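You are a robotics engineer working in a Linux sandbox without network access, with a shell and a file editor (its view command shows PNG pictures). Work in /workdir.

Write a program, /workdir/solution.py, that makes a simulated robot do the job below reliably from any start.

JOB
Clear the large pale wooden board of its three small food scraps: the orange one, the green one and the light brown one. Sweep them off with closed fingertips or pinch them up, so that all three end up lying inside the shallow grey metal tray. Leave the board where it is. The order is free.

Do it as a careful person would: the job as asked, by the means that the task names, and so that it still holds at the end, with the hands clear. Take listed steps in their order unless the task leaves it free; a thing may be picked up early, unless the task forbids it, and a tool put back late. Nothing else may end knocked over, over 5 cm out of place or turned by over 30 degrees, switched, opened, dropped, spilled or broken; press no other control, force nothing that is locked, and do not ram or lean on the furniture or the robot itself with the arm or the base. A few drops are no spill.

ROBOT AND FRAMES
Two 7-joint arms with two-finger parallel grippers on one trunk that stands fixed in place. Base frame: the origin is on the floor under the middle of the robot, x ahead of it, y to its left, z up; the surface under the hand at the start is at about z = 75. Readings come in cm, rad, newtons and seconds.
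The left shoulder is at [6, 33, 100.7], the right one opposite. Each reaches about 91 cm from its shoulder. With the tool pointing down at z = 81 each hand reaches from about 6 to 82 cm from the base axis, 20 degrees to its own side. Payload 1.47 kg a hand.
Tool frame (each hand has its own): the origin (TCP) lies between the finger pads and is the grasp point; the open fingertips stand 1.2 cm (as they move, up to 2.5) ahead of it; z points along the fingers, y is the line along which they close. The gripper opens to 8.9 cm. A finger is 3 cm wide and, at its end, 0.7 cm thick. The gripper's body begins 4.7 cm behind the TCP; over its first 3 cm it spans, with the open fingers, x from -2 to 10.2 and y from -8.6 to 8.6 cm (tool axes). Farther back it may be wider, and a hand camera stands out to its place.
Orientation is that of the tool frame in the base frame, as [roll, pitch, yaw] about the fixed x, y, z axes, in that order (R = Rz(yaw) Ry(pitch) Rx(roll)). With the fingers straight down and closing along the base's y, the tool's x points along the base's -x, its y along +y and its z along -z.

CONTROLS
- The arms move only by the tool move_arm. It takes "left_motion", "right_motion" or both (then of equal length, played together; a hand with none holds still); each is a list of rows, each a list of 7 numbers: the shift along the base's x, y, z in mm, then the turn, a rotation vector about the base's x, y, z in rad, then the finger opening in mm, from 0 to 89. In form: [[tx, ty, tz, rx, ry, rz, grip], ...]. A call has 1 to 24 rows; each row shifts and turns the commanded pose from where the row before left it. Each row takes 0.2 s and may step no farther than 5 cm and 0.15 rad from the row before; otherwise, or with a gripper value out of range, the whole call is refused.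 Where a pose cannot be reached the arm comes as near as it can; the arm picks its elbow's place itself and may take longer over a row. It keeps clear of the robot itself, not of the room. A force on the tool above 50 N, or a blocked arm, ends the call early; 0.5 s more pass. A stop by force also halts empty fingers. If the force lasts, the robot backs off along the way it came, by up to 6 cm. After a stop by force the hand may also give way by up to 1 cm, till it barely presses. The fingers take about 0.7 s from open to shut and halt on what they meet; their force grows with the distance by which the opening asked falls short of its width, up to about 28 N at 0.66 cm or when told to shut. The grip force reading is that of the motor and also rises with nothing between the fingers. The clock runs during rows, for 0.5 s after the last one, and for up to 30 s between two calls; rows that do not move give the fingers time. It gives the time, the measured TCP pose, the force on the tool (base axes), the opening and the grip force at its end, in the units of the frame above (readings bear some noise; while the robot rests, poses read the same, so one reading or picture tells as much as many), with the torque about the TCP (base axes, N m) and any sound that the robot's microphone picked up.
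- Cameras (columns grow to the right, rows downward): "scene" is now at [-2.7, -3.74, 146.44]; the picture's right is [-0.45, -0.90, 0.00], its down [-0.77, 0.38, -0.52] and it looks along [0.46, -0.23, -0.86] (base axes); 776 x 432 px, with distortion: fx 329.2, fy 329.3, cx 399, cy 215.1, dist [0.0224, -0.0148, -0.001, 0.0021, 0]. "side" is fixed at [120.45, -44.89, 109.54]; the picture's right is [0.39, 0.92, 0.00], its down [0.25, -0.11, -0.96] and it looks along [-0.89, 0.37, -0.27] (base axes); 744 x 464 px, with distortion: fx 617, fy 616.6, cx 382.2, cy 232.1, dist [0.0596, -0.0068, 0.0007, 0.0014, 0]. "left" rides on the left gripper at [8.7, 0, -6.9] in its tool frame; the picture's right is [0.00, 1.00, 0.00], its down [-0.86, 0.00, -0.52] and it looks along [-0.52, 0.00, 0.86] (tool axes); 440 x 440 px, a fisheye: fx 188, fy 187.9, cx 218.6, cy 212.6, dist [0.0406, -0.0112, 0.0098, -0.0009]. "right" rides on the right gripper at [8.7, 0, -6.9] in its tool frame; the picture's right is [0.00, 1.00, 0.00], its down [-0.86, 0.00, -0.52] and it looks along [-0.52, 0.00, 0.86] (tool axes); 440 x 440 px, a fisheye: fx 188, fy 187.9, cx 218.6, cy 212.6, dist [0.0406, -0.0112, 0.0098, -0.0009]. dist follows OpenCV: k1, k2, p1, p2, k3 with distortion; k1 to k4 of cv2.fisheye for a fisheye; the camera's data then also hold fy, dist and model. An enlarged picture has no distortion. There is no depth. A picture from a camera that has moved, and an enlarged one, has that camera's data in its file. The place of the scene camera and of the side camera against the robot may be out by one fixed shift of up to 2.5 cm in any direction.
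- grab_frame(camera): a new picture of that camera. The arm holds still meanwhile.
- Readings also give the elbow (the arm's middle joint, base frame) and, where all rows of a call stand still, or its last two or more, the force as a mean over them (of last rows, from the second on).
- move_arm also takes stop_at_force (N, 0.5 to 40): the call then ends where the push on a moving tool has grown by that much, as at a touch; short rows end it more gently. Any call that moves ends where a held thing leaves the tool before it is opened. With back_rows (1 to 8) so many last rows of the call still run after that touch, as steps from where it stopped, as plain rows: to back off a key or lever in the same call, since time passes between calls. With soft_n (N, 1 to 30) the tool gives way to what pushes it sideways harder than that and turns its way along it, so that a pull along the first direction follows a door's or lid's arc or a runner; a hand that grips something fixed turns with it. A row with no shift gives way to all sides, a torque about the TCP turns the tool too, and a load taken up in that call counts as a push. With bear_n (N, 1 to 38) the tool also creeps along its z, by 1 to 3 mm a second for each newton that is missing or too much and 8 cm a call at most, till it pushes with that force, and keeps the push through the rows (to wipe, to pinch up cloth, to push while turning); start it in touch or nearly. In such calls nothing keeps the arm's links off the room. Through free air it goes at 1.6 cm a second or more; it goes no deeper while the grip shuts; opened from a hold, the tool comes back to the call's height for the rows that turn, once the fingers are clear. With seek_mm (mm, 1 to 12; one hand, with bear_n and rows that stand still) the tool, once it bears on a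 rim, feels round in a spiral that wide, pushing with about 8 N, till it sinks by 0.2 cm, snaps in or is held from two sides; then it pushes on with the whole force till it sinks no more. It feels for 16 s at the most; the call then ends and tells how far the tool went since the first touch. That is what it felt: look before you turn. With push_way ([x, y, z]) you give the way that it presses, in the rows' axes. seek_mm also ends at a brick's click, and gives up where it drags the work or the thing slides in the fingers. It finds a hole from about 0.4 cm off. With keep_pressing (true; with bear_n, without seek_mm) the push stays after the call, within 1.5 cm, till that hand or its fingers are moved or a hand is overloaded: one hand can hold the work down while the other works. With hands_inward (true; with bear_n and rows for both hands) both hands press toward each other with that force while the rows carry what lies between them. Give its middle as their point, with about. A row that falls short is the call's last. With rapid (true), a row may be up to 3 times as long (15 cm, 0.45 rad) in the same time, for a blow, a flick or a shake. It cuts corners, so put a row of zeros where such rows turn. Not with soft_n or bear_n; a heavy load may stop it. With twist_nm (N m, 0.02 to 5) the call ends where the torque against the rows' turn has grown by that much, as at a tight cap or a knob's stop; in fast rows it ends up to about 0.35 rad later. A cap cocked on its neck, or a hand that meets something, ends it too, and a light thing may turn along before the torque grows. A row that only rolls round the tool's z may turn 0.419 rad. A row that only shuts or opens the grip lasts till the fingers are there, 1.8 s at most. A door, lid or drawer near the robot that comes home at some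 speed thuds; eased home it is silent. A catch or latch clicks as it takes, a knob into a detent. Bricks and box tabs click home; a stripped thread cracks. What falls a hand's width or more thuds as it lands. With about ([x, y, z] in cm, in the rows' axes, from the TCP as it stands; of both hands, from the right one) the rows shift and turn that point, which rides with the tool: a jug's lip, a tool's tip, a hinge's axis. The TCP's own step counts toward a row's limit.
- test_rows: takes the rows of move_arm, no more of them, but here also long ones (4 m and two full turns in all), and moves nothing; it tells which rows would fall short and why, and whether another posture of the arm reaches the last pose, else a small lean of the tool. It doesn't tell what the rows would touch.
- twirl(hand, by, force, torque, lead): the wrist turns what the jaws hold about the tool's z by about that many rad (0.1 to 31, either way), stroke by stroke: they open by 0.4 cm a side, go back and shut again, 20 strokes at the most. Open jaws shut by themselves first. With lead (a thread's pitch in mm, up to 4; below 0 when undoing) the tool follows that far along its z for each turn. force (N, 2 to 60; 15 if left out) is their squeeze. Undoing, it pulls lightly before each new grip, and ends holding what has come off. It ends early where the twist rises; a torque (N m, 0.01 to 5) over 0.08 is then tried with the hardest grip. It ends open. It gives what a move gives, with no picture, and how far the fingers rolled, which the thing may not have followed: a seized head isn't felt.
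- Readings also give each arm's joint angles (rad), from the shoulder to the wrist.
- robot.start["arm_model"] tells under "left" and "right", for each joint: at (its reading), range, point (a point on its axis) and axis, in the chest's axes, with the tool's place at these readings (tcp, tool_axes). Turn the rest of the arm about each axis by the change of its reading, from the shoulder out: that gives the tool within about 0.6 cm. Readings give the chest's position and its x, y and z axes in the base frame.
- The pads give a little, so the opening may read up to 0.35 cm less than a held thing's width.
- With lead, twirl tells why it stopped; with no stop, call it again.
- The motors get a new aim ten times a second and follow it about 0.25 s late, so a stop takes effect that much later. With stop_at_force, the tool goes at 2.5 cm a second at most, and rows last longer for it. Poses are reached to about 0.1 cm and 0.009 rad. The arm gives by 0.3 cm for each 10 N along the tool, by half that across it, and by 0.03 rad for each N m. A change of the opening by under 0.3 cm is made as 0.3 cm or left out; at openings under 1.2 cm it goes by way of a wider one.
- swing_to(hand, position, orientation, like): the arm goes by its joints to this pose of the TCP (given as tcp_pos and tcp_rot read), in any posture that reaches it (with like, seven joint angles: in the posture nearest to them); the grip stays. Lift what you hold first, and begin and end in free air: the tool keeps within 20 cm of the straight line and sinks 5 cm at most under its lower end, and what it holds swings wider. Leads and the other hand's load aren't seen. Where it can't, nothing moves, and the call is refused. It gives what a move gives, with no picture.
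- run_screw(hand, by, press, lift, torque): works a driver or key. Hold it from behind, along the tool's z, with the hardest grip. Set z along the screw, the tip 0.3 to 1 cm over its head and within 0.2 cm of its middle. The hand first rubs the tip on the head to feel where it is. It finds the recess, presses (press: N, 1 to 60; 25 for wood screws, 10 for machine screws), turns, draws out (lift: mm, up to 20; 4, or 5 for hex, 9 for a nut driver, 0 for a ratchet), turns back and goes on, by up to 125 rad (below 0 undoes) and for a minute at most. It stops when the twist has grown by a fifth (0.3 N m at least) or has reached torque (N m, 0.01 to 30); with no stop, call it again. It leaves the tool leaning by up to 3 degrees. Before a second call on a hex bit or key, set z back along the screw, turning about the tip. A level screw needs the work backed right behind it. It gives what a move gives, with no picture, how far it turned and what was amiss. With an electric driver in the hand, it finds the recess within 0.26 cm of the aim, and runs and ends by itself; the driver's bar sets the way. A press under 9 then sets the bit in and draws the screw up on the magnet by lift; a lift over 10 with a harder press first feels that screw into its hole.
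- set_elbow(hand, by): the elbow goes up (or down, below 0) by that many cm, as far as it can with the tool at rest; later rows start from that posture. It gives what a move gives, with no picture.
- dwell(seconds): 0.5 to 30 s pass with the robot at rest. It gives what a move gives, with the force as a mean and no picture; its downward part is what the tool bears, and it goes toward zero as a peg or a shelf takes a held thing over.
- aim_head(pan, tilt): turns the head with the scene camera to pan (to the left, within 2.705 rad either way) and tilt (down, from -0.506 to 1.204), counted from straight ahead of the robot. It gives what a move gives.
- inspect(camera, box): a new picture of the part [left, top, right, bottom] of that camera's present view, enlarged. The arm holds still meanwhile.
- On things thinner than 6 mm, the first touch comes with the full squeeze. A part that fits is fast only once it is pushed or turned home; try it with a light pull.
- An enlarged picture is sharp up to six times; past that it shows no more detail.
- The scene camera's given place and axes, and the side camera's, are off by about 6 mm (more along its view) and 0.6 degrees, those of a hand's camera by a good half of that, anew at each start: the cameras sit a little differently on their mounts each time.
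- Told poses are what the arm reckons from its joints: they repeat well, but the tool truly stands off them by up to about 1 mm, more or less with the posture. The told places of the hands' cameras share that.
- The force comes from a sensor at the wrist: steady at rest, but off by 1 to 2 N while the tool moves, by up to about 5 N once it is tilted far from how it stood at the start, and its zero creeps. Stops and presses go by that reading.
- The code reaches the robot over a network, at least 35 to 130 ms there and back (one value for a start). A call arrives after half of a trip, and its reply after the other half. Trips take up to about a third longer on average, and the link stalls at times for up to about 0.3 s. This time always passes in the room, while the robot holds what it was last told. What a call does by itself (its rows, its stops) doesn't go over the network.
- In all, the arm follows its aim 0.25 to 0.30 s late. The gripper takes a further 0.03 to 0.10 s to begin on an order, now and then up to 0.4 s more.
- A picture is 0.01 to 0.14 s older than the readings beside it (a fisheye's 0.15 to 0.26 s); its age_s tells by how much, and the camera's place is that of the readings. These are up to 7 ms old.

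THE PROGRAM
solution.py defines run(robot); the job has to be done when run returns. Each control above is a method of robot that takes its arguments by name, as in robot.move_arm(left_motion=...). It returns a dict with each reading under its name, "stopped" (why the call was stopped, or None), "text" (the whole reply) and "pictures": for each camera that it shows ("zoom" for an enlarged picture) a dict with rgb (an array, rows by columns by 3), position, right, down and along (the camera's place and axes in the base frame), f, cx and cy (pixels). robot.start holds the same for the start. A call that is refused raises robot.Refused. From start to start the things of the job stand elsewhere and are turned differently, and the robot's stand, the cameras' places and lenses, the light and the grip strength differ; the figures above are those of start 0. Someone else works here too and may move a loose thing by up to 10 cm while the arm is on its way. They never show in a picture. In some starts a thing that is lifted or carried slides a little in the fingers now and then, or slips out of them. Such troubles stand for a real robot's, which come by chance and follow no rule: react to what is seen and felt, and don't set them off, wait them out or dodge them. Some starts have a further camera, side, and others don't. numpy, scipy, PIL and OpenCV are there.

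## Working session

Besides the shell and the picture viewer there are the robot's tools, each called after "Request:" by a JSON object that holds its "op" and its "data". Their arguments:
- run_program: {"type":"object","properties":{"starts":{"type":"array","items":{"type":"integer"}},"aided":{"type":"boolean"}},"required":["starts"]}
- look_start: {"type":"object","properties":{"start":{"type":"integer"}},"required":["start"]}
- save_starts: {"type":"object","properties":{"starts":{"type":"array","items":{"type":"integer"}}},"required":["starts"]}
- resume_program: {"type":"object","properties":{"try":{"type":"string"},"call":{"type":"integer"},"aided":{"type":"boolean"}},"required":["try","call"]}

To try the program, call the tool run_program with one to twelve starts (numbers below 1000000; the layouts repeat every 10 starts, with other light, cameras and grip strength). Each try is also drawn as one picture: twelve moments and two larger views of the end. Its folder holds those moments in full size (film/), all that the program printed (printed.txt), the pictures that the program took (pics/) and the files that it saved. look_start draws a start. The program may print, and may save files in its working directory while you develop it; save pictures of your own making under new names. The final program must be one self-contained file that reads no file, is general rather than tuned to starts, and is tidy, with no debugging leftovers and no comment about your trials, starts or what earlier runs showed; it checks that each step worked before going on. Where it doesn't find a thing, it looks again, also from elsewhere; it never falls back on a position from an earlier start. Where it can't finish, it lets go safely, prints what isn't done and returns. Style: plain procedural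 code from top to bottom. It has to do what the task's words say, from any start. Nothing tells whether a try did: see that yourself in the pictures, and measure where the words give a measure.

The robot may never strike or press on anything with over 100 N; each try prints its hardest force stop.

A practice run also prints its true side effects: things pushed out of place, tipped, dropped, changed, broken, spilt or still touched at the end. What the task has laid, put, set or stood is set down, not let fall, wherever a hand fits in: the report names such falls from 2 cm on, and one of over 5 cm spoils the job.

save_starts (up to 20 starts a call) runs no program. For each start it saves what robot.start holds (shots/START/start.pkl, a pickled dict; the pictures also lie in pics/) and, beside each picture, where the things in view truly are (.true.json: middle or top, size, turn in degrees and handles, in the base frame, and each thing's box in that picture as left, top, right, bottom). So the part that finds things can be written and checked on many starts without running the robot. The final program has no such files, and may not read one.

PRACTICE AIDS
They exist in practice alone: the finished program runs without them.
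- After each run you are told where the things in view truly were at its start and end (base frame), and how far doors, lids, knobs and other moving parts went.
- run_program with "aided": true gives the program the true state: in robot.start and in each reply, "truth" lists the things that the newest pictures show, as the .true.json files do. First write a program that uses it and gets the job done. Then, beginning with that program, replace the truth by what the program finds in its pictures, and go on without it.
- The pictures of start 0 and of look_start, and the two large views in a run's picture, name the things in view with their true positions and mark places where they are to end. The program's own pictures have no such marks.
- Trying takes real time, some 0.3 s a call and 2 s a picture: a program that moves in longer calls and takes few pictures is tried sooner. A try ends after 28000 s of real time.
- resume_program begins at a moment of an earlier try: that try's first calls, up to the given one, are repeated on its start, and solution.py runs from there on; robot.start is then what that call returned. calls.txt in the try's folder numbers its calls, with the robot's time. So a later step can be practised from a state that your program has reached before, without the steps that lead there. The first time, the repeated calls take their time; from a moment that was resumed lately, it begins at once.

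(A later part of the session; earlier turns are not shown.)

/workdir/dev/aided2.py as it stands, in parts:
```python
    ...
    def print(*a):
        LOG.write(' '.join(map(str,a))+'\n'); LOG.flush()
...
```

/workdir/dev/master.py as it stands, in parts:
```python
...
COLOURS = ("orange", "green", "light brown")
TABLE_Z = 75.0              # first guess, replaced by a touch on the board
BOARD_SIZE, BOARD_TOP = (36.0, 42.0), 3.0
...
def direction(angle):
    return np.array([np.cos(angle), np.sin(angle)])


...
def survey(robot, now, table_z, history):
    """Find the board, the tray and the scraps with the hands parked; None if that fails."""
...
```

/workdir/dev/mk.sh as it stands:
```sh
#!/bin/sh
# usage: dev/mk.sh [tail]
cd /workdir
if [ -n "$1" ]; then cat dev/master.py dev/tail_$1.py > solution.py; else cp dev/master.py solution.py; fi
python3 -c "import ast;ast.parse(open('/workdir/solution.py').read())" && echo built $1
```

```bash
cd /workdir; sed -n 401,900p dev/master.py
```

```text
def shut_low(robot, now, hand, opening):
    """Shut the fingers slowly, their tips skimming the surface, so that they take a scrap below its widest part."""
    # The fingertips reach farther as they close, so the hand first gives way by nearly that much.
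    give = tip_length(2.4) - tip_length(opening) - 0.04
    steps = [opening, *np.arange(opening - 0.6, 1.2, -0.6), 0]
    play(robot, now, hand, [[0, 0, give, 0, 0, 0, opening]] + [[0, 0, 0, 0, 0, 0, step] for step in steps])


def holding(now, hand):
    return 0.5 < now[hand + "_opening"] < 4.0 and now[hand + "_gripper_force"] > 5


def park(robot, now, hand):
    """Take an empty hand up and out to its side, elbow up, its camera facing the table."""
    place = PARK * [1, SIDE[hand], 1]
    twist = TWIST_RANGE[1]
    yaw = yaw_for(hand, place, twist)
    posture = np.array([-SIDE[hand] * bearing(hand, place), -0.35, 0, 2.1, 0, 1.4, twist - np.pi])
    if tool_pose(now, hand)[0][2] < TABLE_Z + 22:
        rise(robot, now, hand, TABLE_Z + 12, now[hand + "_opening"])
        move(robot, now, hand, place, yaw, 8.9)
    if (np.linalg.norm(tool_pose(now, hand)[0] - place) < 1.0
            and np.abs(now[hand + "_joint angles"] - posture).max() < 0.45):
        return
    rise(robot, now, hand, TABLE_Z + 24, 8.9)
    try:
        now.update(robot.swing_to(hand=hand, position=place.tolist(), like=posture.tolist(),
                                  orientation=pointing_down(yaw).as_euler("xyz").tolist()))
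    except robot.Refused:
        move(robot, now, hand, place, yaw, 8.9)


def nearest_hand(xy):
    return min(SIDE, key=lambda hand: distance(xy, SHOULDER[hand]))


# ---------------------------------------------------------------- looking

def grab(robot, camera):
    return robot.grab_frame(camera=camera)["pictures"][camera]


def enlarge(robot, camera, view, centre, radius, z):
    """An enlarged picture of a level disc; view is the camera's present whole picture."""
    rim = [[*(centre + radius * direction(angle)), z] for angle in np.arange(16) * np.pi / 8]
    rows, columns = view["rgb"].shape[:2]
    uv = np.clip(project(view, rim), 0, [columns - 1, rows - 1])
    if np.ptp(uv, axis=0).min() < 12:
        return view
    return robot.inspect(camera=camera, box=[int(v) for v in (*uv.min(0), *uv.max(0))])["pictures"]["zoom"]


def look_at(robot, hand, xy, radius, z):
    """A hand camera's enlarged picture of a place, and the scraps in it."""
    picture = enlarge(robot, hand, grab(robot, hand), xy, radius, z)
    return picture, find_scraps(picture, xy, radius, z)


def put_camera_over(robot, now, hand, xy, z, twist=4.7):
    """Bring a hand's camera to height z over a place, or as near as the arm reaches."""
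    yaw = yaw_for(hand, xy, twist)
    arm = xy + CAMERA_OUT * direction(yaw) - SHOULDER[hand]
    limit = REACH - 0.4 * max(0, z - CAMERA_UP - 90)
    goal = SHOULDER[hand] + arm * min(1, limit / np.linalg.norm(arm))
    return move(robot, now, hand, [*goal, z - CAMERA_UP], yaw, 5.5)


def survey(robot, now, table_z, history):
    """Find the board, the tray and the scraps with the hands parked; None if that fails."""
    for hand in ("right", "left"):
        park(robot, now, hand)
    for pan, tilt, last_view in ((0, 0.98, False), (-0.45, 0.9, False), (0.45, 0.9, False), (-0.1, 0.85, True)):
        if distance(now["head pan, tilt"], (pan, tilt)) > 0.03:
            now.update(robot.aim_head(pan=pan, tilt=tilt))
        view = grab(robot, "scene")
        board = find_rectangle(view, (55, 0), 68, table_z + BOARD_TOP, BOARD_SIZE, like_pale_wood)
        rough_tray = find_rectangle(view, (55, 0), 68, table_z + TRAY_RIM, TRAY_SIZE, like_metal)
        if not (board and rough_tray):
            continue

        # A hand's camera is placed more exactly than the head's, so the tray ties the two together.
        hand = nearest_hand(rough_tray["xy"])
        search = rough_tray["xy"], 28, table_z + TRAY_RIM, TRAY_SIZE, like_metal
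        tray = find_rectangle(grab(robot, hand), *search)
        if not tray:
            put_camera_over(robot, now, hand, rough_tray["xy"], table_z + 38, TWIST_RANGE[1])
            tray = find_rectangle(grab(robot, hand), *search)
            park(robot, now, hand)
        if not tray or distance(tray["xy"], rough_tray["xy"]) > 6.0:
            if not last_view:
                continue
            tray = rough_tray
        error = tray["xy"] - rough_tray["xy"]
        scene = {"board": dict(board, xy=board["xy"] + error), "tray": tray, "table_z": table_z, "scraps": []}

        sightings = []
        for rect, z in ((board, table_z + BOARD_TOP + SCRAP_MIDDLE), (rough_tray, table_z + SCRAP_MIDDLE)):
            picture = enlarge(robot, "scene", view, rect["xy"], 29, z)
            picture = dict(picture, position=picture["position"] + np.append(error, 0))
            sightings += find_scraps(picture, rect["xy"] + error, 29, z)
        add_scraps(scene, sightings, history)
        return scene
    return None


def search_closely(robot, now, scene, history):
    """Go over the work area with the hands' cameras till all scraps are accounted for."""
    board, tray, table_z = scene["board"], scene["tray"], scene["table_z"]
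    between = (board["xy"] + 1.3 * tray["xy"]) / 2.3
    places = [between, tray["xy"]] + [(corner + rect["xy"]) / 2 for rect in (board, tray) for corner in corners(rect)]
    for hand in SIDE:
        for xy in (xy for xy in places if nearest_hand(xy) == hand):
            put_camera_over(robot, now, hand, xy, table_z + 30)
            add_scraps(scene, look_at(robot, hand, xy, 14, table_z + 2.2)[1], history)
            if len(scene["scraps"]) >= len(COLOURS):
                break
        park(robot, now, hand)
        if len(scene["scraps"]) >= len(COLOURS):
            return


def bare_tray_below(robot, now, hand, floor_z):
    """Whether the hand's camera sees plain metal under the fingers."""
    here, yaw = tool_pose(now, hand)
    tone, _, _, _ = top_view(grab(robot, hand), here[:2] - 1.6 * direction(yaw), 2.3, floor_z, 0.15)
    roughness = np.linalg.norm(sharp_edges(tone, 1.0, [0.5, 1, 1]), axis=(0, 3))
    return like_metal(tone, roughness).mean() > 0.84


def feel_table_height(robot, now, scene):
    """Touch a bare spot of the board; gives the table's height, or None."""
    board = scene["board"]
    hand = nearest_hand(board["xy"])
    spot = free_spot(board, [hand], board["xy"], scene["scraps"], 7.0, 8.5)
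    if spot is None:
        return None
    top = scene["table_z"] + BOARD_TOP
    yaw = yaw_for(hand, spot, 5.0)
    if not move(robot, now, hand, [*spot, top + 7], yaw, 2.5):
        return None
    touched = touch_down(robot, now, hand, 2.5, top, below=3.0)
    rise(robot, now, hand, top + 7, 2.5)
    return None if touched is None else touched - BOARD_TOP


# ---------------------------------------------------------------- pinching and setting down

def plan_pinch(hand, scrap, scene):
    """Place, yaw and opening of a narrow pinch whose fingers come down clear of other things."""
    walls = [scene["board"], scene["tray"]] if scrap["on"] == "table" else []
    best, best_cost = None, np.inf
    for yaw in np.arange(36) * np.pi / 36:
        flat, closing = direction(yaw), direction(yaw + np.pi / 2)
        span = scrap["outline"] @ closing
        middle = scrap["xy"] + closing * (span.max() + span.min()) / 2
        for play_room in (2.8, 1.6):
            opening = np.ptp(span) + play_room
            fingers = np.array([a * flat + b * (opening / 2 + 0.9) * closing
                                for a in (-1.5, 0, 1.5) for b in (-1, -0.5, 0.5, 1)])
            for aside in (0, 0.3, -0.3, 0.6, -0.6, 0.9, -0.9):
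                xy = middle + aside * flat
                gaps = [1.0] + [-depth_inside(wall, xy + fingers).max() for wall in walls]
                gaps += [distance(xy + fingers, other["xy"]).min() - 1.6 for other in scene["scraps"]]
                cost = np.ptp(span) - 3.0 * min(gaps) + 0.8 * abs(aside) - 0.2 * play_room
                if cost < best_cost:
                    best, best_cost = (xy, yaw, opening), cost
    xy, yaw, opening = best
    return xy, handy_yaw(hand, xy, yaw), opening


def look_from_above(robot, now, hand, rough, scene, tries):
    """Find a scrap again from close by; gives it and its surroundings as seen there, or None twice."""
    table_z = scene["table_z"]
    put_camera_over(robot, now, hand, rough["xy"], table_z + 19.5 + 2 * (tries % 2), (4.7, 4.0, 5.4)[tries % 3])
    picture, close = look_at(robot, hand, rough["xy"], 6.5, rough["z"])
    close.sort(key=lambda s: distance(s["xy"], rough["xy"]) + 3 * (s["colour"] != rough["colour"]))
    if not close or distance(close[0]["xy"], rough["xy"]) > 4.2:
        return None, None
    scrap, board = close[0], scene["board"]
    if scrap["colour"] == rough["colour"] and distance(scrap["xy"], rough["xy"]) < 2.8:
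        board = dict(board, xy=board["xy"] + scrap["xy"] - rough["xy"])
    if abs(depth_inside(board, scrap["xy"])) < 4.0:
        board = fit_near_edge(picture, board, table_z + BOARD_TOP, scrap["xy"])
    local = dict(scene, board=board, scraps=close[1:])
    return settle(scrap, local), local


def lower_round(robot, now, hand, scrap, scene, opening):
    """Lower the open fingers round a scrap, edging off the board or the tray's rim if they land on it."""
    for _ in range(4):
        tips = touch_down(robot, now, hand, opening, scrap["surface"])
        if tips is not None and tips < scrap["surface"] + 0.8:
            return True
        if tips is None or scrap["on"] != "table":
            break
        on_board = tips > scene["table_z"] + (BOARD_TOP + TRAY_RIM) / 2
        aside = 0.3 * outward_at(scene["board" if on_board else "tray"], scrap["xy"])
        play(robot, now, hand, [[0, 0, 0.4, 0, 0, 0, opening], [*aside, 0, 0, 0, 0, opening]])
    return False


def make_room(robot, now, hand, scrap, scene):
    """With closed fingertips beside a scrap, ease the tray off the board till a finger's width fits between."""
    board, tray, table_z = scene["board"], scene["tray"], scene["table_z"]
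    outward = outward_at(board, scrap["xy"])
    along = np.array([-outward[1], outward[0]])
    lane = scrap["xy"] + outward * (1.3 + depth_inside(board, scrap["xy"]))
    spot = max((lane - 3.8 * along, lane + 3.8 * along), key=lambda xy: depth_inside(tray, xy))
    if depth_inside(tray, spot) < -2.6:
        return
    rise(robot, now, hand, table_z + BOARD_TOP + 5, now[hand + "_opening"])
    yaw = handy_yaw(hand, spot, np.arctan2(along[1], along[0]))
    if move(robot, now, hand, [*spot, table_z + BOARD_TOP + 5], yaw, 0):
        tips = touch_down(robot, now, hand, 0, table_z)
        if tips is not None and tips < table_z + TRAY_RIM - 0.5:
            push = [[*(0.3 * outward), 0, 0, 0, 0, 0]] * 7
            play(robot, now, hand, [[0, 0, 0.15, 0, 0, 0, 0]] + push, stop_at_force=10)


def pinch_up(robot, now, hand, rough, scene, history):
    """Pinch a scrap and lift it; gives where it lay, or None."""
    table_z = scene["table_z"]
    tries = count_near(history["failed"], rough["xy"], 2.5)
    scrap, local = look_from_above(robot, now, hand, rough, scene, tries)
    if scrap is None or scrap["on"] == "tray":
        print("The %s scrap is not where it was seen." % rough["colour"])
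        history["vacant"].append(rough["xy"])
        return None

    xy, yaw, opening = plan_pinch(hand, scrap, local)
    xy = xy + direction(yaw) * (0, 0, 0.4, -0.4, 0.8, -0.8)[tries % 6]
    if not move(robot, now, hand, [*xy, table_z + BOARD_TOP + 7], yaw, opening):
        print("The hand did not get over the %s scrap." % scrap["colour"])
        return None
    if tries == 0 and scrap["on"] == "board":
        _, below = look_at(robot, hand, scrap["xy"], 4.5, scrap["z"])
        if all(distance(s["xy"], scrap["xy"]) > 1.3 for s in below):
            print("The %s scrap is no longer under the hand." % scrap["colour"])
            return None

    if not lower_round(robot, now, hand, scrap, local, opening):
        print("The fingers did not come down beside the %s scrap." % scrap["colour"])
        if scrap["on"] == "table":
            make_room(robot, now, hand, scrap, local)
        return None
    shut_low(robot, now, hand, opening)
    if holding(now, hand):
        rise(robot, now, hand, table_z + BOARD_TOP + CARRY_CLEARANCE + tip_length(2.4), 0, step=0.8)
    if not holding(now, hand):
        print("The %s scrap is not in the fingers." % scrap["colour"])
        return None
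    return dict(scrap, xy=tool_pose(now, hand)[0][:2])


def carry(robot, now, hand, xy, yaw, table_z):
    """Take the held scrap low over the table; False if it was lost or the hand was held up."""
    z = table_z + BOARD_TOP + CARRY_CLEARANCE + tip_length(2.4)
    return (rise(robot, now, hand, z - 0.2, 0, step=0.8)
            and move(robot, now, hand, [*xy, z], yaw, 0, step=2.5) and holding(now, hand))


def set_down(robot, now, hand, surface):
    """Lower the held scrap till it touches and let go; False if nothing was felt below."""
    if touch_down(robot, now, hand, 0, surface) is None:
        return False
    opening = max(now[hand + "_opening"], 2.2) + 1.7
    play(robot, now, hand, [[0, 0, 0.05, 0, 0, 0, opening]] + [[0, 0, 0, 0, 0, 0, opening]] * 3)
    rise(robot, now, hand, surface + 7.5, opening)
    return True


def let_go(robot, now, hand, scene):
    """If the hand still holds something, set it down on what lies below."""
    if holding(now, hand):
        over_board = depth_inside(scene["board"], tool_pose(now, hand)[0][:2]) > -2
        set_down(robot, now, hand, scene["table_z"] + over_board * BOARD_TOP)


def plan_route(rough, scene):
    """The hand, its goal and what lies there: the tray, else a spot that both hands reach."""
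    board, tray = scene["board"], scene["tray"]
    others = [s for s in scene["scraps"] if s is not rough]
    # Between the middles of the tray and the board, the tray is sure to rest on the table.
    supported = tray["xy"] + 7.0 * (board["xy"] - tray["xy"]) / distance(board["xy"], tray["xy"])
    hands = sorted(SIDE, key=lambda hand: distance(rough["xy"], SHOULDER[hand]))
    for hand in hands:
        spot = free_spot(tray, [hand], supported, others, 5.0, 4.8)
        if spot is not None and distance(rough["xy"], SHOULDER[hand]) < REACH - 1:
            return hand, spot, "tray"
    return hands[0], free_spot(board, hands, tray["xy"], others, 7.0, 7.0), "board"


def move_one_scrap(robot, now, rough, scene, history):
    """Pinch up one scrap and set it down at its goal; False if a step failed."""
    hand, spot, goal = plan_route(rough, scene)
    if spot is None:
        print("There is no free spot in reach for the %s scrap." % rough["colour"])
        return False
    if hand != nearest_hand(scene["board"]["xy"]):
        park(robot, now, nearest_hand(scene["board"]["xy"]))
    history["route"].extend(np.linspace(rough["xy"], spot, 25))
    scrap = pinch_up(robot, now, hand, rough, scene, history)
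    if scrap is None:
        return False

    table_z = scene["table_z"]
    pinch_yaw = tool_pose(now, hand)[1]
    way = scene["tray"]["xy"] - scene["board"]["xy"]
    yaw = yaw_for(hand, spot, np.clip(twist_for(hand, spot, np.arctan2(way[1], way[0])), *TWIST_RANGE))
    if not carry(robot, now, hand, spot, yaw, table_z):
        print("The %s scrap did not arrive over the %s." % (scrap["colour"], goal))
        let_go(robot, now, hand, scene)
        return False

    surface = table_z + (TRAY_FLOOR if goal == "tray" else BOARD_TOP)
    confirmed = goal == "board" or count_near(history["doubted"], scene["tray"]["xy"], 1.5) > 0
    if (confirmed or bare_tray_below(robot, now, hand, surface)) and set_down(robot, now, hand, surface):
        print("The %s scrap was set down on the %s." % (scrap["colour"], goal))
        return True
    print("No clear floor under the %s scrap; it goes back." % scrap["colour"])
    history["doubted"].append(scene["tray"]["xy"])
    carry(robot, now, hand, scrap["xy"], pinch_yaw, table_z)
    let_go(robot, now, hand, scene)
    return False


# ---------------------------------------------------------------- the job

def next_scrap(scene, history):
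    """Of the scraps outside the tray, the least tried and then the nearest to it; None if none is left."""
    waiting = []
    for scrap in scene["scraps"]:
        tries = count_near(history["failed"], scrap["xy"], 2.5)
        if scrap["on"] != "tray" and tries < TRIES_PER_PLACE:
            waiting.append((tries // 2, distance(scrap["xy"], scene["tray"]["xy"]), scrap))
    return min(waiting, key=lambda entry: entry[:2])[2] if waiting else None


def run(robot):
    now = dict(robot.start)
    table_z, felt = TABLE_Z, False
    # Places where pinches failed, no scrap was found, scraps were carried, and the tray seemed not to be.
    history = {"failed": [], "vacant": [], "route": [], "doubted": []}
    scene = None
    for rounds_left in range(ROUNDS, -1, -1):
        try:
            scene = survey(robot, now, table_z, history)
            if scene is None:
                print("Not done: the board and the tray were not both found.")
                return
            if next_scrap(scene, history) is None and len(scene["scraps"]) < len(COLOURS):
                search_closely(robot, now, scene, history)
            scrap = next_scrap(scene, history)
            if scrap is None or rounds_left == 0:
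                break

            if not felt:
                height = feel_table_height(robot, now, scene)
                if height is not None:
                    felt, table_z = True, height
                    if abs(height - scene["table_z"]) > 0.7:
                        continue
                    scene["table_z"] = table_z

            if not move_one_scrap(robot, now, scrap, scene, history):
                history["failed"].append(scrap["xy"])
        except robot.Refused as refusal:
            print("A call was refused:", refusal)
        for hand in SIDE:
            if scene is not None:
                let_go(robot, now, hand, scene)

    scraps = scene["scraps"] if scene else []
    in_tray = [s["colour"] for s in scraps if s["on"] == "tray"]
    if len(in_tray) >= len(COLOURS) and len(in_tray) == len(scraps):
        print("Done: the three scraps lie in the tray and the board is clear.")
    else:
        print("Not done: in the tray are", in_tray or "no scraps", "and outside it",
              ["%s on the %s" % (s["colour"], s["on"]) for s in scraps if s["on"] != "tray"] or "none was found")
```

```bash
cd /workdir; cp dev/master.py dev/master_v4.py
python3 - <<'E'
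p='dev/master.py'
s=open(p).read()
old='''                if height is not None:
                    felt, table_z = True, height
                    if abs(height - scene["table_z"]) > 0.7:
                        continue
                    scene["table_z"] = table_z
'''
new='''                if height is not None:
                    # An unexpected height may be a scrap's top, so it is felt again after a new survey.
                    felt, table_z = abs(height - table_z) < 0.6, height
                    if not felt:
                        continue
                    scene["table_z"] = table_z
'''
assert old in s
open(p,'w').write(s.replace(old,new))
E
cat > dev/tail_feel.py <<'E'


real_spot, real_feel = free_spot, feel_table_height
COUNT = [0]
def free_spot(rect, hands, near, scraps, inset, spacing):
    if spacing == 8.5:
        COUNT[0] += 1
        if COUNT[0] == 1:
            s = scraps[np.random.default_rng().integers(len(scraps))]
            print('  feeling on', s['colour'])
            return s['xy'] + direction(np.random.default_rng().uniform(0, 6.3)) * 1.0
    return real_spot(rect, hands, near, scraps, inset, spacing)
def feel_table_height(robot, now, scene):
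    h = real_feel(robot, now, scene)
    print('  felt', h)
    return h
E
dev/mk.sh feel
```

```text
built feel
```

Request:
{"op": "run_program", "data": {"starts": [283,284,286,287], "aided": true}}

```text
start 283: the program ran to its end; ended at 139 s after 83 calls; force stops 0; side effects: none; picture: runs/033_start283/film.png
truly, at the start (base frame, cm): orange peel scrap middle [42.5, 25.5, 78.8], turned 90.0 degrees; cookie sheet middle [43.3, -23.9, 76.0], turned 9.0 degrees; potato scrap middle [47.7, 16.6, 78.7], turned 91.0 degrees; lime scrap middle [54.4, 28.4, 78.7], turned 90.0 degrees; spare shelf board middle [52.5, 20.5, 76.5], turned -180.0 degrees; orange middle [65.3, -17.5, 78.8]; apple middle [70.0, -10.3, 78.8], turned 90.0 degrees; fruit bowl middle [70.0, -15.0, 78.6], turned 90.0 degrees; apple middle [74.1, -17.3, 78.8], turned -170.0 degrees
truly, at the end (base frame, cm): orange peel scrap middle [48.4, -12.7, 76.2], turned 98.0 degrees; cookie sheet middle [43.3, -23.9, 76.0], turned 9.0 degrees; potato scrap middle [45.1, -17.4, 76.1], turned 78.0 degrees; lime scrap middle [39.7, -13.9, 76.1], turned 86.0 degrees; water bill envelope middle [47.0, 58.0, 75.2], turned 96.0 degrees; calculator TOTAL key middle [69.3, 44.7, 76.8], slid to -0.0 (shut 0.0, open 0.2); calculator TIMES key middle [69.3, 47.9, 76.8], slid to -0.0 (shut 0.0, open 0.2); junk mail envelope middle [48.0, 72.0, 76.0], turned 94.0 degrees; calculator 00 key middle [69.3, 51.1, 76.8], slid to -0.0 (shut 0.0, open 0.2); spare shelf board middle [52.5, 20.5, 76.5], turned -180.0 degrees; junk mail envelope middle [48.0, 72.0, 75.6], turned 91.0 degrees; calculator 0 key middle [69.3, 54.3, 76.8], slid to -0.0 (shut 0.0, open 0.2); junk mail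 envelope middle [48.0, 72.0, 75.2], turned 88.0 degrees; calculator PLUS key middle [72.0, 44.7, 76.8], slid to -0.0 (shut 0.0, open 0.2); calculator 3 key middle [72.0, 47.9, 76.8], slid to -0.0 (shut 0.0, open 0.2); calculator 2 key middle [72.0, 51.1, 76.8], slid to -0.0 (shut 0.0, open 0.2)
truly, parts that move: calculator TOTAL key slides from 0 (shut) to 2 (open) mm: -0 at the start, -0 to -0 on the way, -0 at the end; calculator TIMES key slides from 0 (shut) to 2 (open) mm: -0 at the start, -0 to -0 on the way, -0 at the end; calculator 00 key slides from 0 (shut) to 2 (open) mm: -0 at the start, -0 to -0 on the way, -0 at the end; calculator 0 key slides from 0 (shut) to 2 (open) mm: -0 at the start, -0 to -0 on the way, -0 at the end; calculator PLUS key slides from 0 (shut) to 2 (open) mm: -0 at the start, -0 to -0 on the way, -0 at the end; calculator 3 key slides from 0 (shut) to 2 (open) mm: -0 at the start, -0 to -0 on the way, -0 at the end; calculator 2 key slides from 0 (shut) to 2 (open) mm: -0 at the start, -0 to -0 on the way, -0 at the end; calculator MINUS key slides from 0 (shut) to 2 (open) mm: -0 at the start, -0 to -0 on the way, -0 at the end
  feeling on orange
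  felt 75.52490909090909
The light brown scrap was set down on the tray.
The orange scrap was set down on the tray.
The green scrap was set down on the tray.
Done: the three scraps lie in the tray and the board is clear.

start 284: the program ran to its end; ended at 165 s after 94 calls; force stops 0; side effects: none; picture: runs/033_start284/film.png
truly, at the start (base frame, cm): orange peel scrap middle [42.5, 20.5, 78.8], turned 90.0 degrees; cookie sheet middle [42.6, -26.2, 76.0], turned 9.0 degrees; potato scrap middle [47.7, 11.6, 78.7], turned 91.0 degrees; lime scrap middle [54.4, 23.4, 78.7], turned 90.0 degrees; spare shelf board middle [52.5, 15.5, 76.5], turned -180.0 degrees; orange middle [65.3, -22.5, 78.8]; apple middle [70.0, -15.3, 78.8], turned 90.0 degrees; water bill envelope middle [47.0, 53.0, 75.2], turned 96.0 degrees; calculator TOTAL key middle [69.3, 39.7, 76.8], slid to -0.0 (shut 0.0, open 0.2); fruit bowl middle [70.0, -20.0, 78.6], turned 90.0 degrees; calculator TIMES key middle [69.3, 42.9, 76.8], slid to -0.0 (shut 0.0, open 0.2); calculator PLUS key middle [72.0, 39.7, 76.8], slid to -0.0 (shut 0.0, open 0.2); calculator 00 key middle [69.3, 46.1, 76.8], slid to -0.0 (shut 0.0, open 0.2); apple middle [74.1, -22.4, 78.8], turned -170.0 degrees; calculator 3 key middle [72.0, 42.9, 76.8], slid to -0.0 (shut 0.0, open 0.2); calculator 0 key middle [69.3, 49.3, 76.8], slid to -0.0 (shut 0.0, open 0.2)
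truly, at the end (base frame, cm): orange peel scrap middle [39.6, -21.7, 76.2], turned 95.0 degrees; cookie sheet middle [42.6, -26.2, 76.0], turned 8.0 degrees; potato scrap middle [44.8, -18.6, 76.1], turned 64.0 degrees; lime scrap middle [39.9, -14.5, 76.1], turned 80.0 degrees; water bill envelope middle [47.0, 53.0, 75.2], turned 96.0 degrees; junk mail envelope middle [48.0, 67.0, 76.0], turned 94.0 degrees; junk mail envelope middle [48.0, 67.0, 75.6], turned 91.0 degrees; junk mail envelope middle [48.0, 67.0, 75.2], turned 88.0 degrees; calculator 00 key middle [69.3, 46.1, 76.8], slid to -0.0 (shut 0.0, open 0.2); calculator TIMES key middle [69.3, 42.9, 76.8], slid to -0.0 (shut 0.0, open 0.2); calculator 0 key middle [69.3, 49.3, 76.8], slid to -0.0 (shut 0.0, open 0.2); calculator TOTAL key middle [69.3, 39.7, 76.8], slid to -0.0 (shut 0.0, open 0.2); calculator 2 key middle [72.0, 46.1, 76.8], slid to -0.0 (shut 0.0, open 0.2); calculator 3 key middle [72.0, 42.9, 76.8], slid to -0.0 (shut 0.0, open 0.2); calculator 1 key middle [72.0, 49.3, 76.8], slid to -0.0 (shut 0.0, open 0.2); calculator PLUS key middle [72.0, 39.7, 76.8], slid to -0.0 (shut 0.0, open 0.2)
truly, parts that move: calculator TOTAL key slides from 0 (shut) to 2 (open) mm: -0 at the start, -0 to -0 on the way, -0 at the end; calculator TIMES key slides from 0 (shut) to 2 (open) mm: -0 at the start, -0 to -0 on the way, -0 at the end; calculator PLUS key slides from 0 (shut) to 2 (open) mm: -0 at the start, -0 to -0 on the way, -0 at the end; calculator 00 key slides from 0 (shut) to 2 (open) mm: -0 at the start, -0 to -0 on the way, -0 at the end; calculator 3 key slides from 0 (shut) to 2 (open) mm: -0 at the start, -0 to -0 on the way, -0 at the end; calculator 0 key slides from 0 (shut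) to 2 (open) mm: -0 at the start, -0 to -0 on the way, -0 at the end; calculator MINUS key slides from 0 (shut) to 2 (open) mm: -0 at the start, -0 to -0 on the way, -0 at the end; calculator 2 key slides from 0 (shut) to 2 (open) mm: -0 at the start, -0 to -0 on the way, -0 at the end
  feeling on green
  felt 76.44381818181817
  felt 74.90818181818182
  felt 74.91381818181817
The light brown scrap was set down on the tray.
The orange scrap was set down on the tray.
The green scrap was set down on the tray.
Done: the three scraps lie in the tray and the board is clear.

start 286: the program ran to its end; ended at 132 s after 71 calls; force stops 0; side effects: none; picture: runs/033_start286/film.png
truly, at the start (base frame, cm): orange peel scrap middle [42.5, 20.5, 78.8], turned 90.0 degrees; cookie sheet middle [42.3, -28.9, 76.0], turned 2.0 degrees; potato scrap middle [47.7, 11.6, 78.7], turned 91.0 degrees; lime scrap middle [54.4, 23.4, 78.7], turned 90.0 degrees; orange middle [65.3, -22.5, 78.8]; apple middle [70.0, -15.3, 78.8], turned 90.0 degrees; fruit bowl middle [70.0, -20.0, 78.6], turned 90.0 degrees; spare shelf board middle [52.5, 15.5, 76.5], turned -180.0 degrees; apple middle [74.1, -22.4, 78.8], turned -170.0 degrees; water bill envelope middle [47.0, 53.0, 75.2], turned 96.0 degrees
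truly, at the end (base frame, cm): orange peel scrap middle [39.5, -19.7, 76.2], turned 106.0 degrees; cookie sheet middle [42.3, -28.9, 76.0], turned 2.0 degrees; potato scrap middle [44.4, -22.6, 76.1], turned 76.0 degrees; lime scrap middle [39.6, -27.6, 76.1], turned 83.0 degrees; water bill envelope middle [47.0, 53.0, 75.2], turned 96.0 degrees; junk mail envelope middle [48.0, 67.0, 76.0], turned 94.0 degrees; junk mail envelope middle [48.0, 67.0, 75.6], turned 91.0 degrees; junk mail envelope middle [48.0, 67.0, 75.2], turned 88.0 degrees; calculator 00 key middle [69.3, 46.1, 76.8], slid to -0.0 (shut 0.0, open 0.2); calculator TIMES key middle [69.3, 42.9, 76.8], slid to -0.0 (shut 0.0, open 0.2); calculator 0 key middle [69.3, 49.3, 76.8], slid to -0.0 (shut 0.0, open 0.2); calculator TOTAL key middle [69.3, 39.7, 76.8], slid to -0.0 (shut 0.0, open 0.2); calculator 2 key middle [72.0, 46.1, 76.8], slid to -0.0 (shut 0.0, open 0.2); calculator 3 key middle [72.0, 42.9, 76.8], slid to -0.0 (shut 0.0, open 0.2); calculator 1 key middle [72.0, 49.3, 76.8], slid to -0.0 (shut 0.0, open 0.2); calculator PLUS key middle [72.0, 39.7, 76.8], slid to -0.0 (shut 0.0, open 0.2)
truly, parts that move: calculator 00 key slides from 0 (shut) to 2 (open) mm: -0 at the start, -0 to -0 on the way, -0 at the end; calculator TIMES key slides from 0 (shut) to 2 (open) mm: -0 at the start, -0 to -0 on the way, -0 at the end; calculator 0 key slides from 0 (shut) to 2 (open) mm: -0 at the start, -0 to -0 on the way, -0 at the end; calculator TOTAL key slides from 0 (shut) to 2 (open) mm: -0 at the start, -0 to -0 on the way, -0 at the end; calculator 2 key slides from 0 (shut) to 2 (open) mm: -0 at the start, -0 to -0 on the way, -0 at the end; calculator 3 key slides from 0 (shut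) to 2 (open) mm: -0 at the start, -0 to -0 on the way, -0 at the end; calculator 1 key slides from 0 (shut) to 2 (open) mm: -0 at the start, -0 to -0 on the way, -0 at the end; calculator PLUS key slides from 0 (shut) to 2 (open) mm: -0 at the start, -0 to -0 on the way, -0 at the end
  feeling on green
  felt 74.99272727272728
The light brown scrap was set down on the tray.
The orange scrap was set down on the tray.
The green scrap was set down on the tray.
Done: the three scraps lie in the tray and the board is clear.

start 287: the program ran to its end; ended at 126 s after 71 calls; force stops 0; side effects: none; picture: runs/033_start287/film.png
truly, at the start (base frame, cm): orange peel scrap middle [42.5, 20.5, 78.8], turned 90.0 degrees; cookie sheet middle [42.7, -28.3, 76.0], turned 16.0 degrees; potato scrap middle [47.7, 11.6, 78.7], turned 91.0 degrees; lime scrap middle [54.4, 23.4, 78.7], turned 90.0 degrees; orange middle [65.3, -22.5, 78.8]; apple middle [70.0, -15.3, 78.8], turned 90.0 degrees; spare shelf board middle [52.5, 15.5, 76.5], turned -180.0 degrees; fruit bowl middle [70.0, -20.0, 78.6], turned 90.0 degrees; apple middle [74.1, -22.3, 78.8], turned -170.0 degrees; water bill envelope middle [47.0, 53.0, 75.2], turned 96.0 degrees
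truly, at the end (base frame, cm): orange peel scrap middle [38.7, -23.3, 76.2], turned 97.0 degrees; cookie sheet middle [42.7, -28.3, 76.0], turned 16.0 degrees; potato scrap middle [44.8, -20.9, 76.1], turned 78.0 degrees; lime scrap middle [39.7, -16.9, 76.1], turned 84.0 degrees; water bill envelope middle [47.0, 53.0, 75.2], turned 96.0 degrees; junk mail envelope middle [48.0, 67.0, 76.0], turned 94.0 degrees; junk mail envelope middle [48.0, 67.0, 75.6], turned 91.0 degrees; junk mail envelope middle [48.0, 67.0, 75.2], turned 88.0 degrees; calculator 00 key middle [69.3, 46.1, 76.8], slid to -0.0 (shut 0.0, open 0.2); calculator TIMES key middle [69.3, 42.9, 76.8], slid to -0.0 (shut 0.0, open 0.2); calculator 0 key middle [69.3, 49.3, 76.8], slid to -0.0 (shut 0.0, open 0.2); calculator TOTAL key middle [69.3, 39.7, 76.8], slid to -0.0 (shut 0.0, open 0.2); calculator 2 key middle [72.0, 46.1, 76.8], slid to -0.0 (shut 0.0, open 0.2); calculator 3 key middle [72.0, 42.9, 76.8], slid to -0.0 (shut 0.0, open 0.2); calculator 1 key middle [72.0, 49.3, 76.8], slid to -0.0 (shut 0.0, open 0.2); calculator PLUS key middle [72.0, 39.7, 76.8], slid to -0.0 (shut 0.0, open 0.2)
truly, parts that move: calculator 00 key slides from 0 (shut) to 2 (open) mm: -0 at the start, -0 to -0 on the way, -0 at the end; calculator TIMES key slides from 0 (shut) to 2 (open) mm: -0 at the start, -0 to -0 on the way, -0 at the end; calculator 0 key slides from 0 (shut) to 2 (open) mm: -0 at the start, -0 to -0 on the way, -0 at the end; calculator TOTAL key slides from 0 (shut) to 2 (open) mm: -0 at the start, -0 to -0 on the way, -0 at the end; calculator 2 key slides from 0 (shut) to 2 (open) mm: -0 at the start, -0 to -0 on the way, -0 at the end; calculator 3 key slides from 0 (shut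) to 2 (open) mm: -0 at the start, -0 to -0 on the way, -0 at the end; calculator 1 key slides from 0 (shut) to 2 (open) mm: -0 at the start, -0 to -0 on the way, -0 at the end; calculator PLUS key slides from 0 (shut) to 2 (open) mm: -0 at the start, -0 to -0 on the way, -0 at the end
  feeling on green
  felt 74.9649090909091
The light brown scrap was set down on the tray.
The orange scrap was set down on the tray.
The green scrap was set down on the tray.
Done: the three scraps lie in the tray and the board is clear.
```

```bash
cd /workdir; sed -i 's/felt, table_z = abs(height - table_z) < 0.6, height/felt, table_z = abs(height - table_z) < 0.35, height/' dev/master.py
sed -i 's/# first guess, replaced by a touch on the board/# as the task gives it; refined by a touch on the board/' dev/master.py
dev/mk.sh; cmp solution.py dev/master.py && echo same; awk 'length>120' solution.py; python3 -m pyflakes solution.py 2>&1 | head; grep -n "open(\|truth\|import" solution.py; grep -n "#" solution.py | grep -v -- "-----"
```

```text
built
same
python3.13: No module named pyflakes
9:import cv2
10:import numpy as np
11:from scipy import ndimage
12:from scipy.spatial.transform import Rotation
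15:TABLE_Z = 75.0              # as the task gives it; refined by a touch on the board
18:SCRAP_MIDDLE = 0.8          # height of a scrap's middle over what it lies on
22:REACH = 70.5                # level distance from the shoulder, tool pointing down
24:TWIST_RANGE = (0.65, 5.65)  # wrist turns that keep clear of the joint's ends
26:CARRY_CLEARANCE = 1.3       # fingertips over the board while carrying
405:    # The fingertips reach farther as they close, so the hand first gives way by nearly that much.
483:        # A hand's camera is placed more exactly than the head's, so the tray ties the two together.
685:    # Between the middles of the tray and the board, the tray is sure to rest on the table.
744:    # Places where pinches failed, no scrap was found, scraps were carried, and the tray seemed not to be.
762:                    # An unexpected height may be a scrap's top, so it is felt again after a new survey.
```

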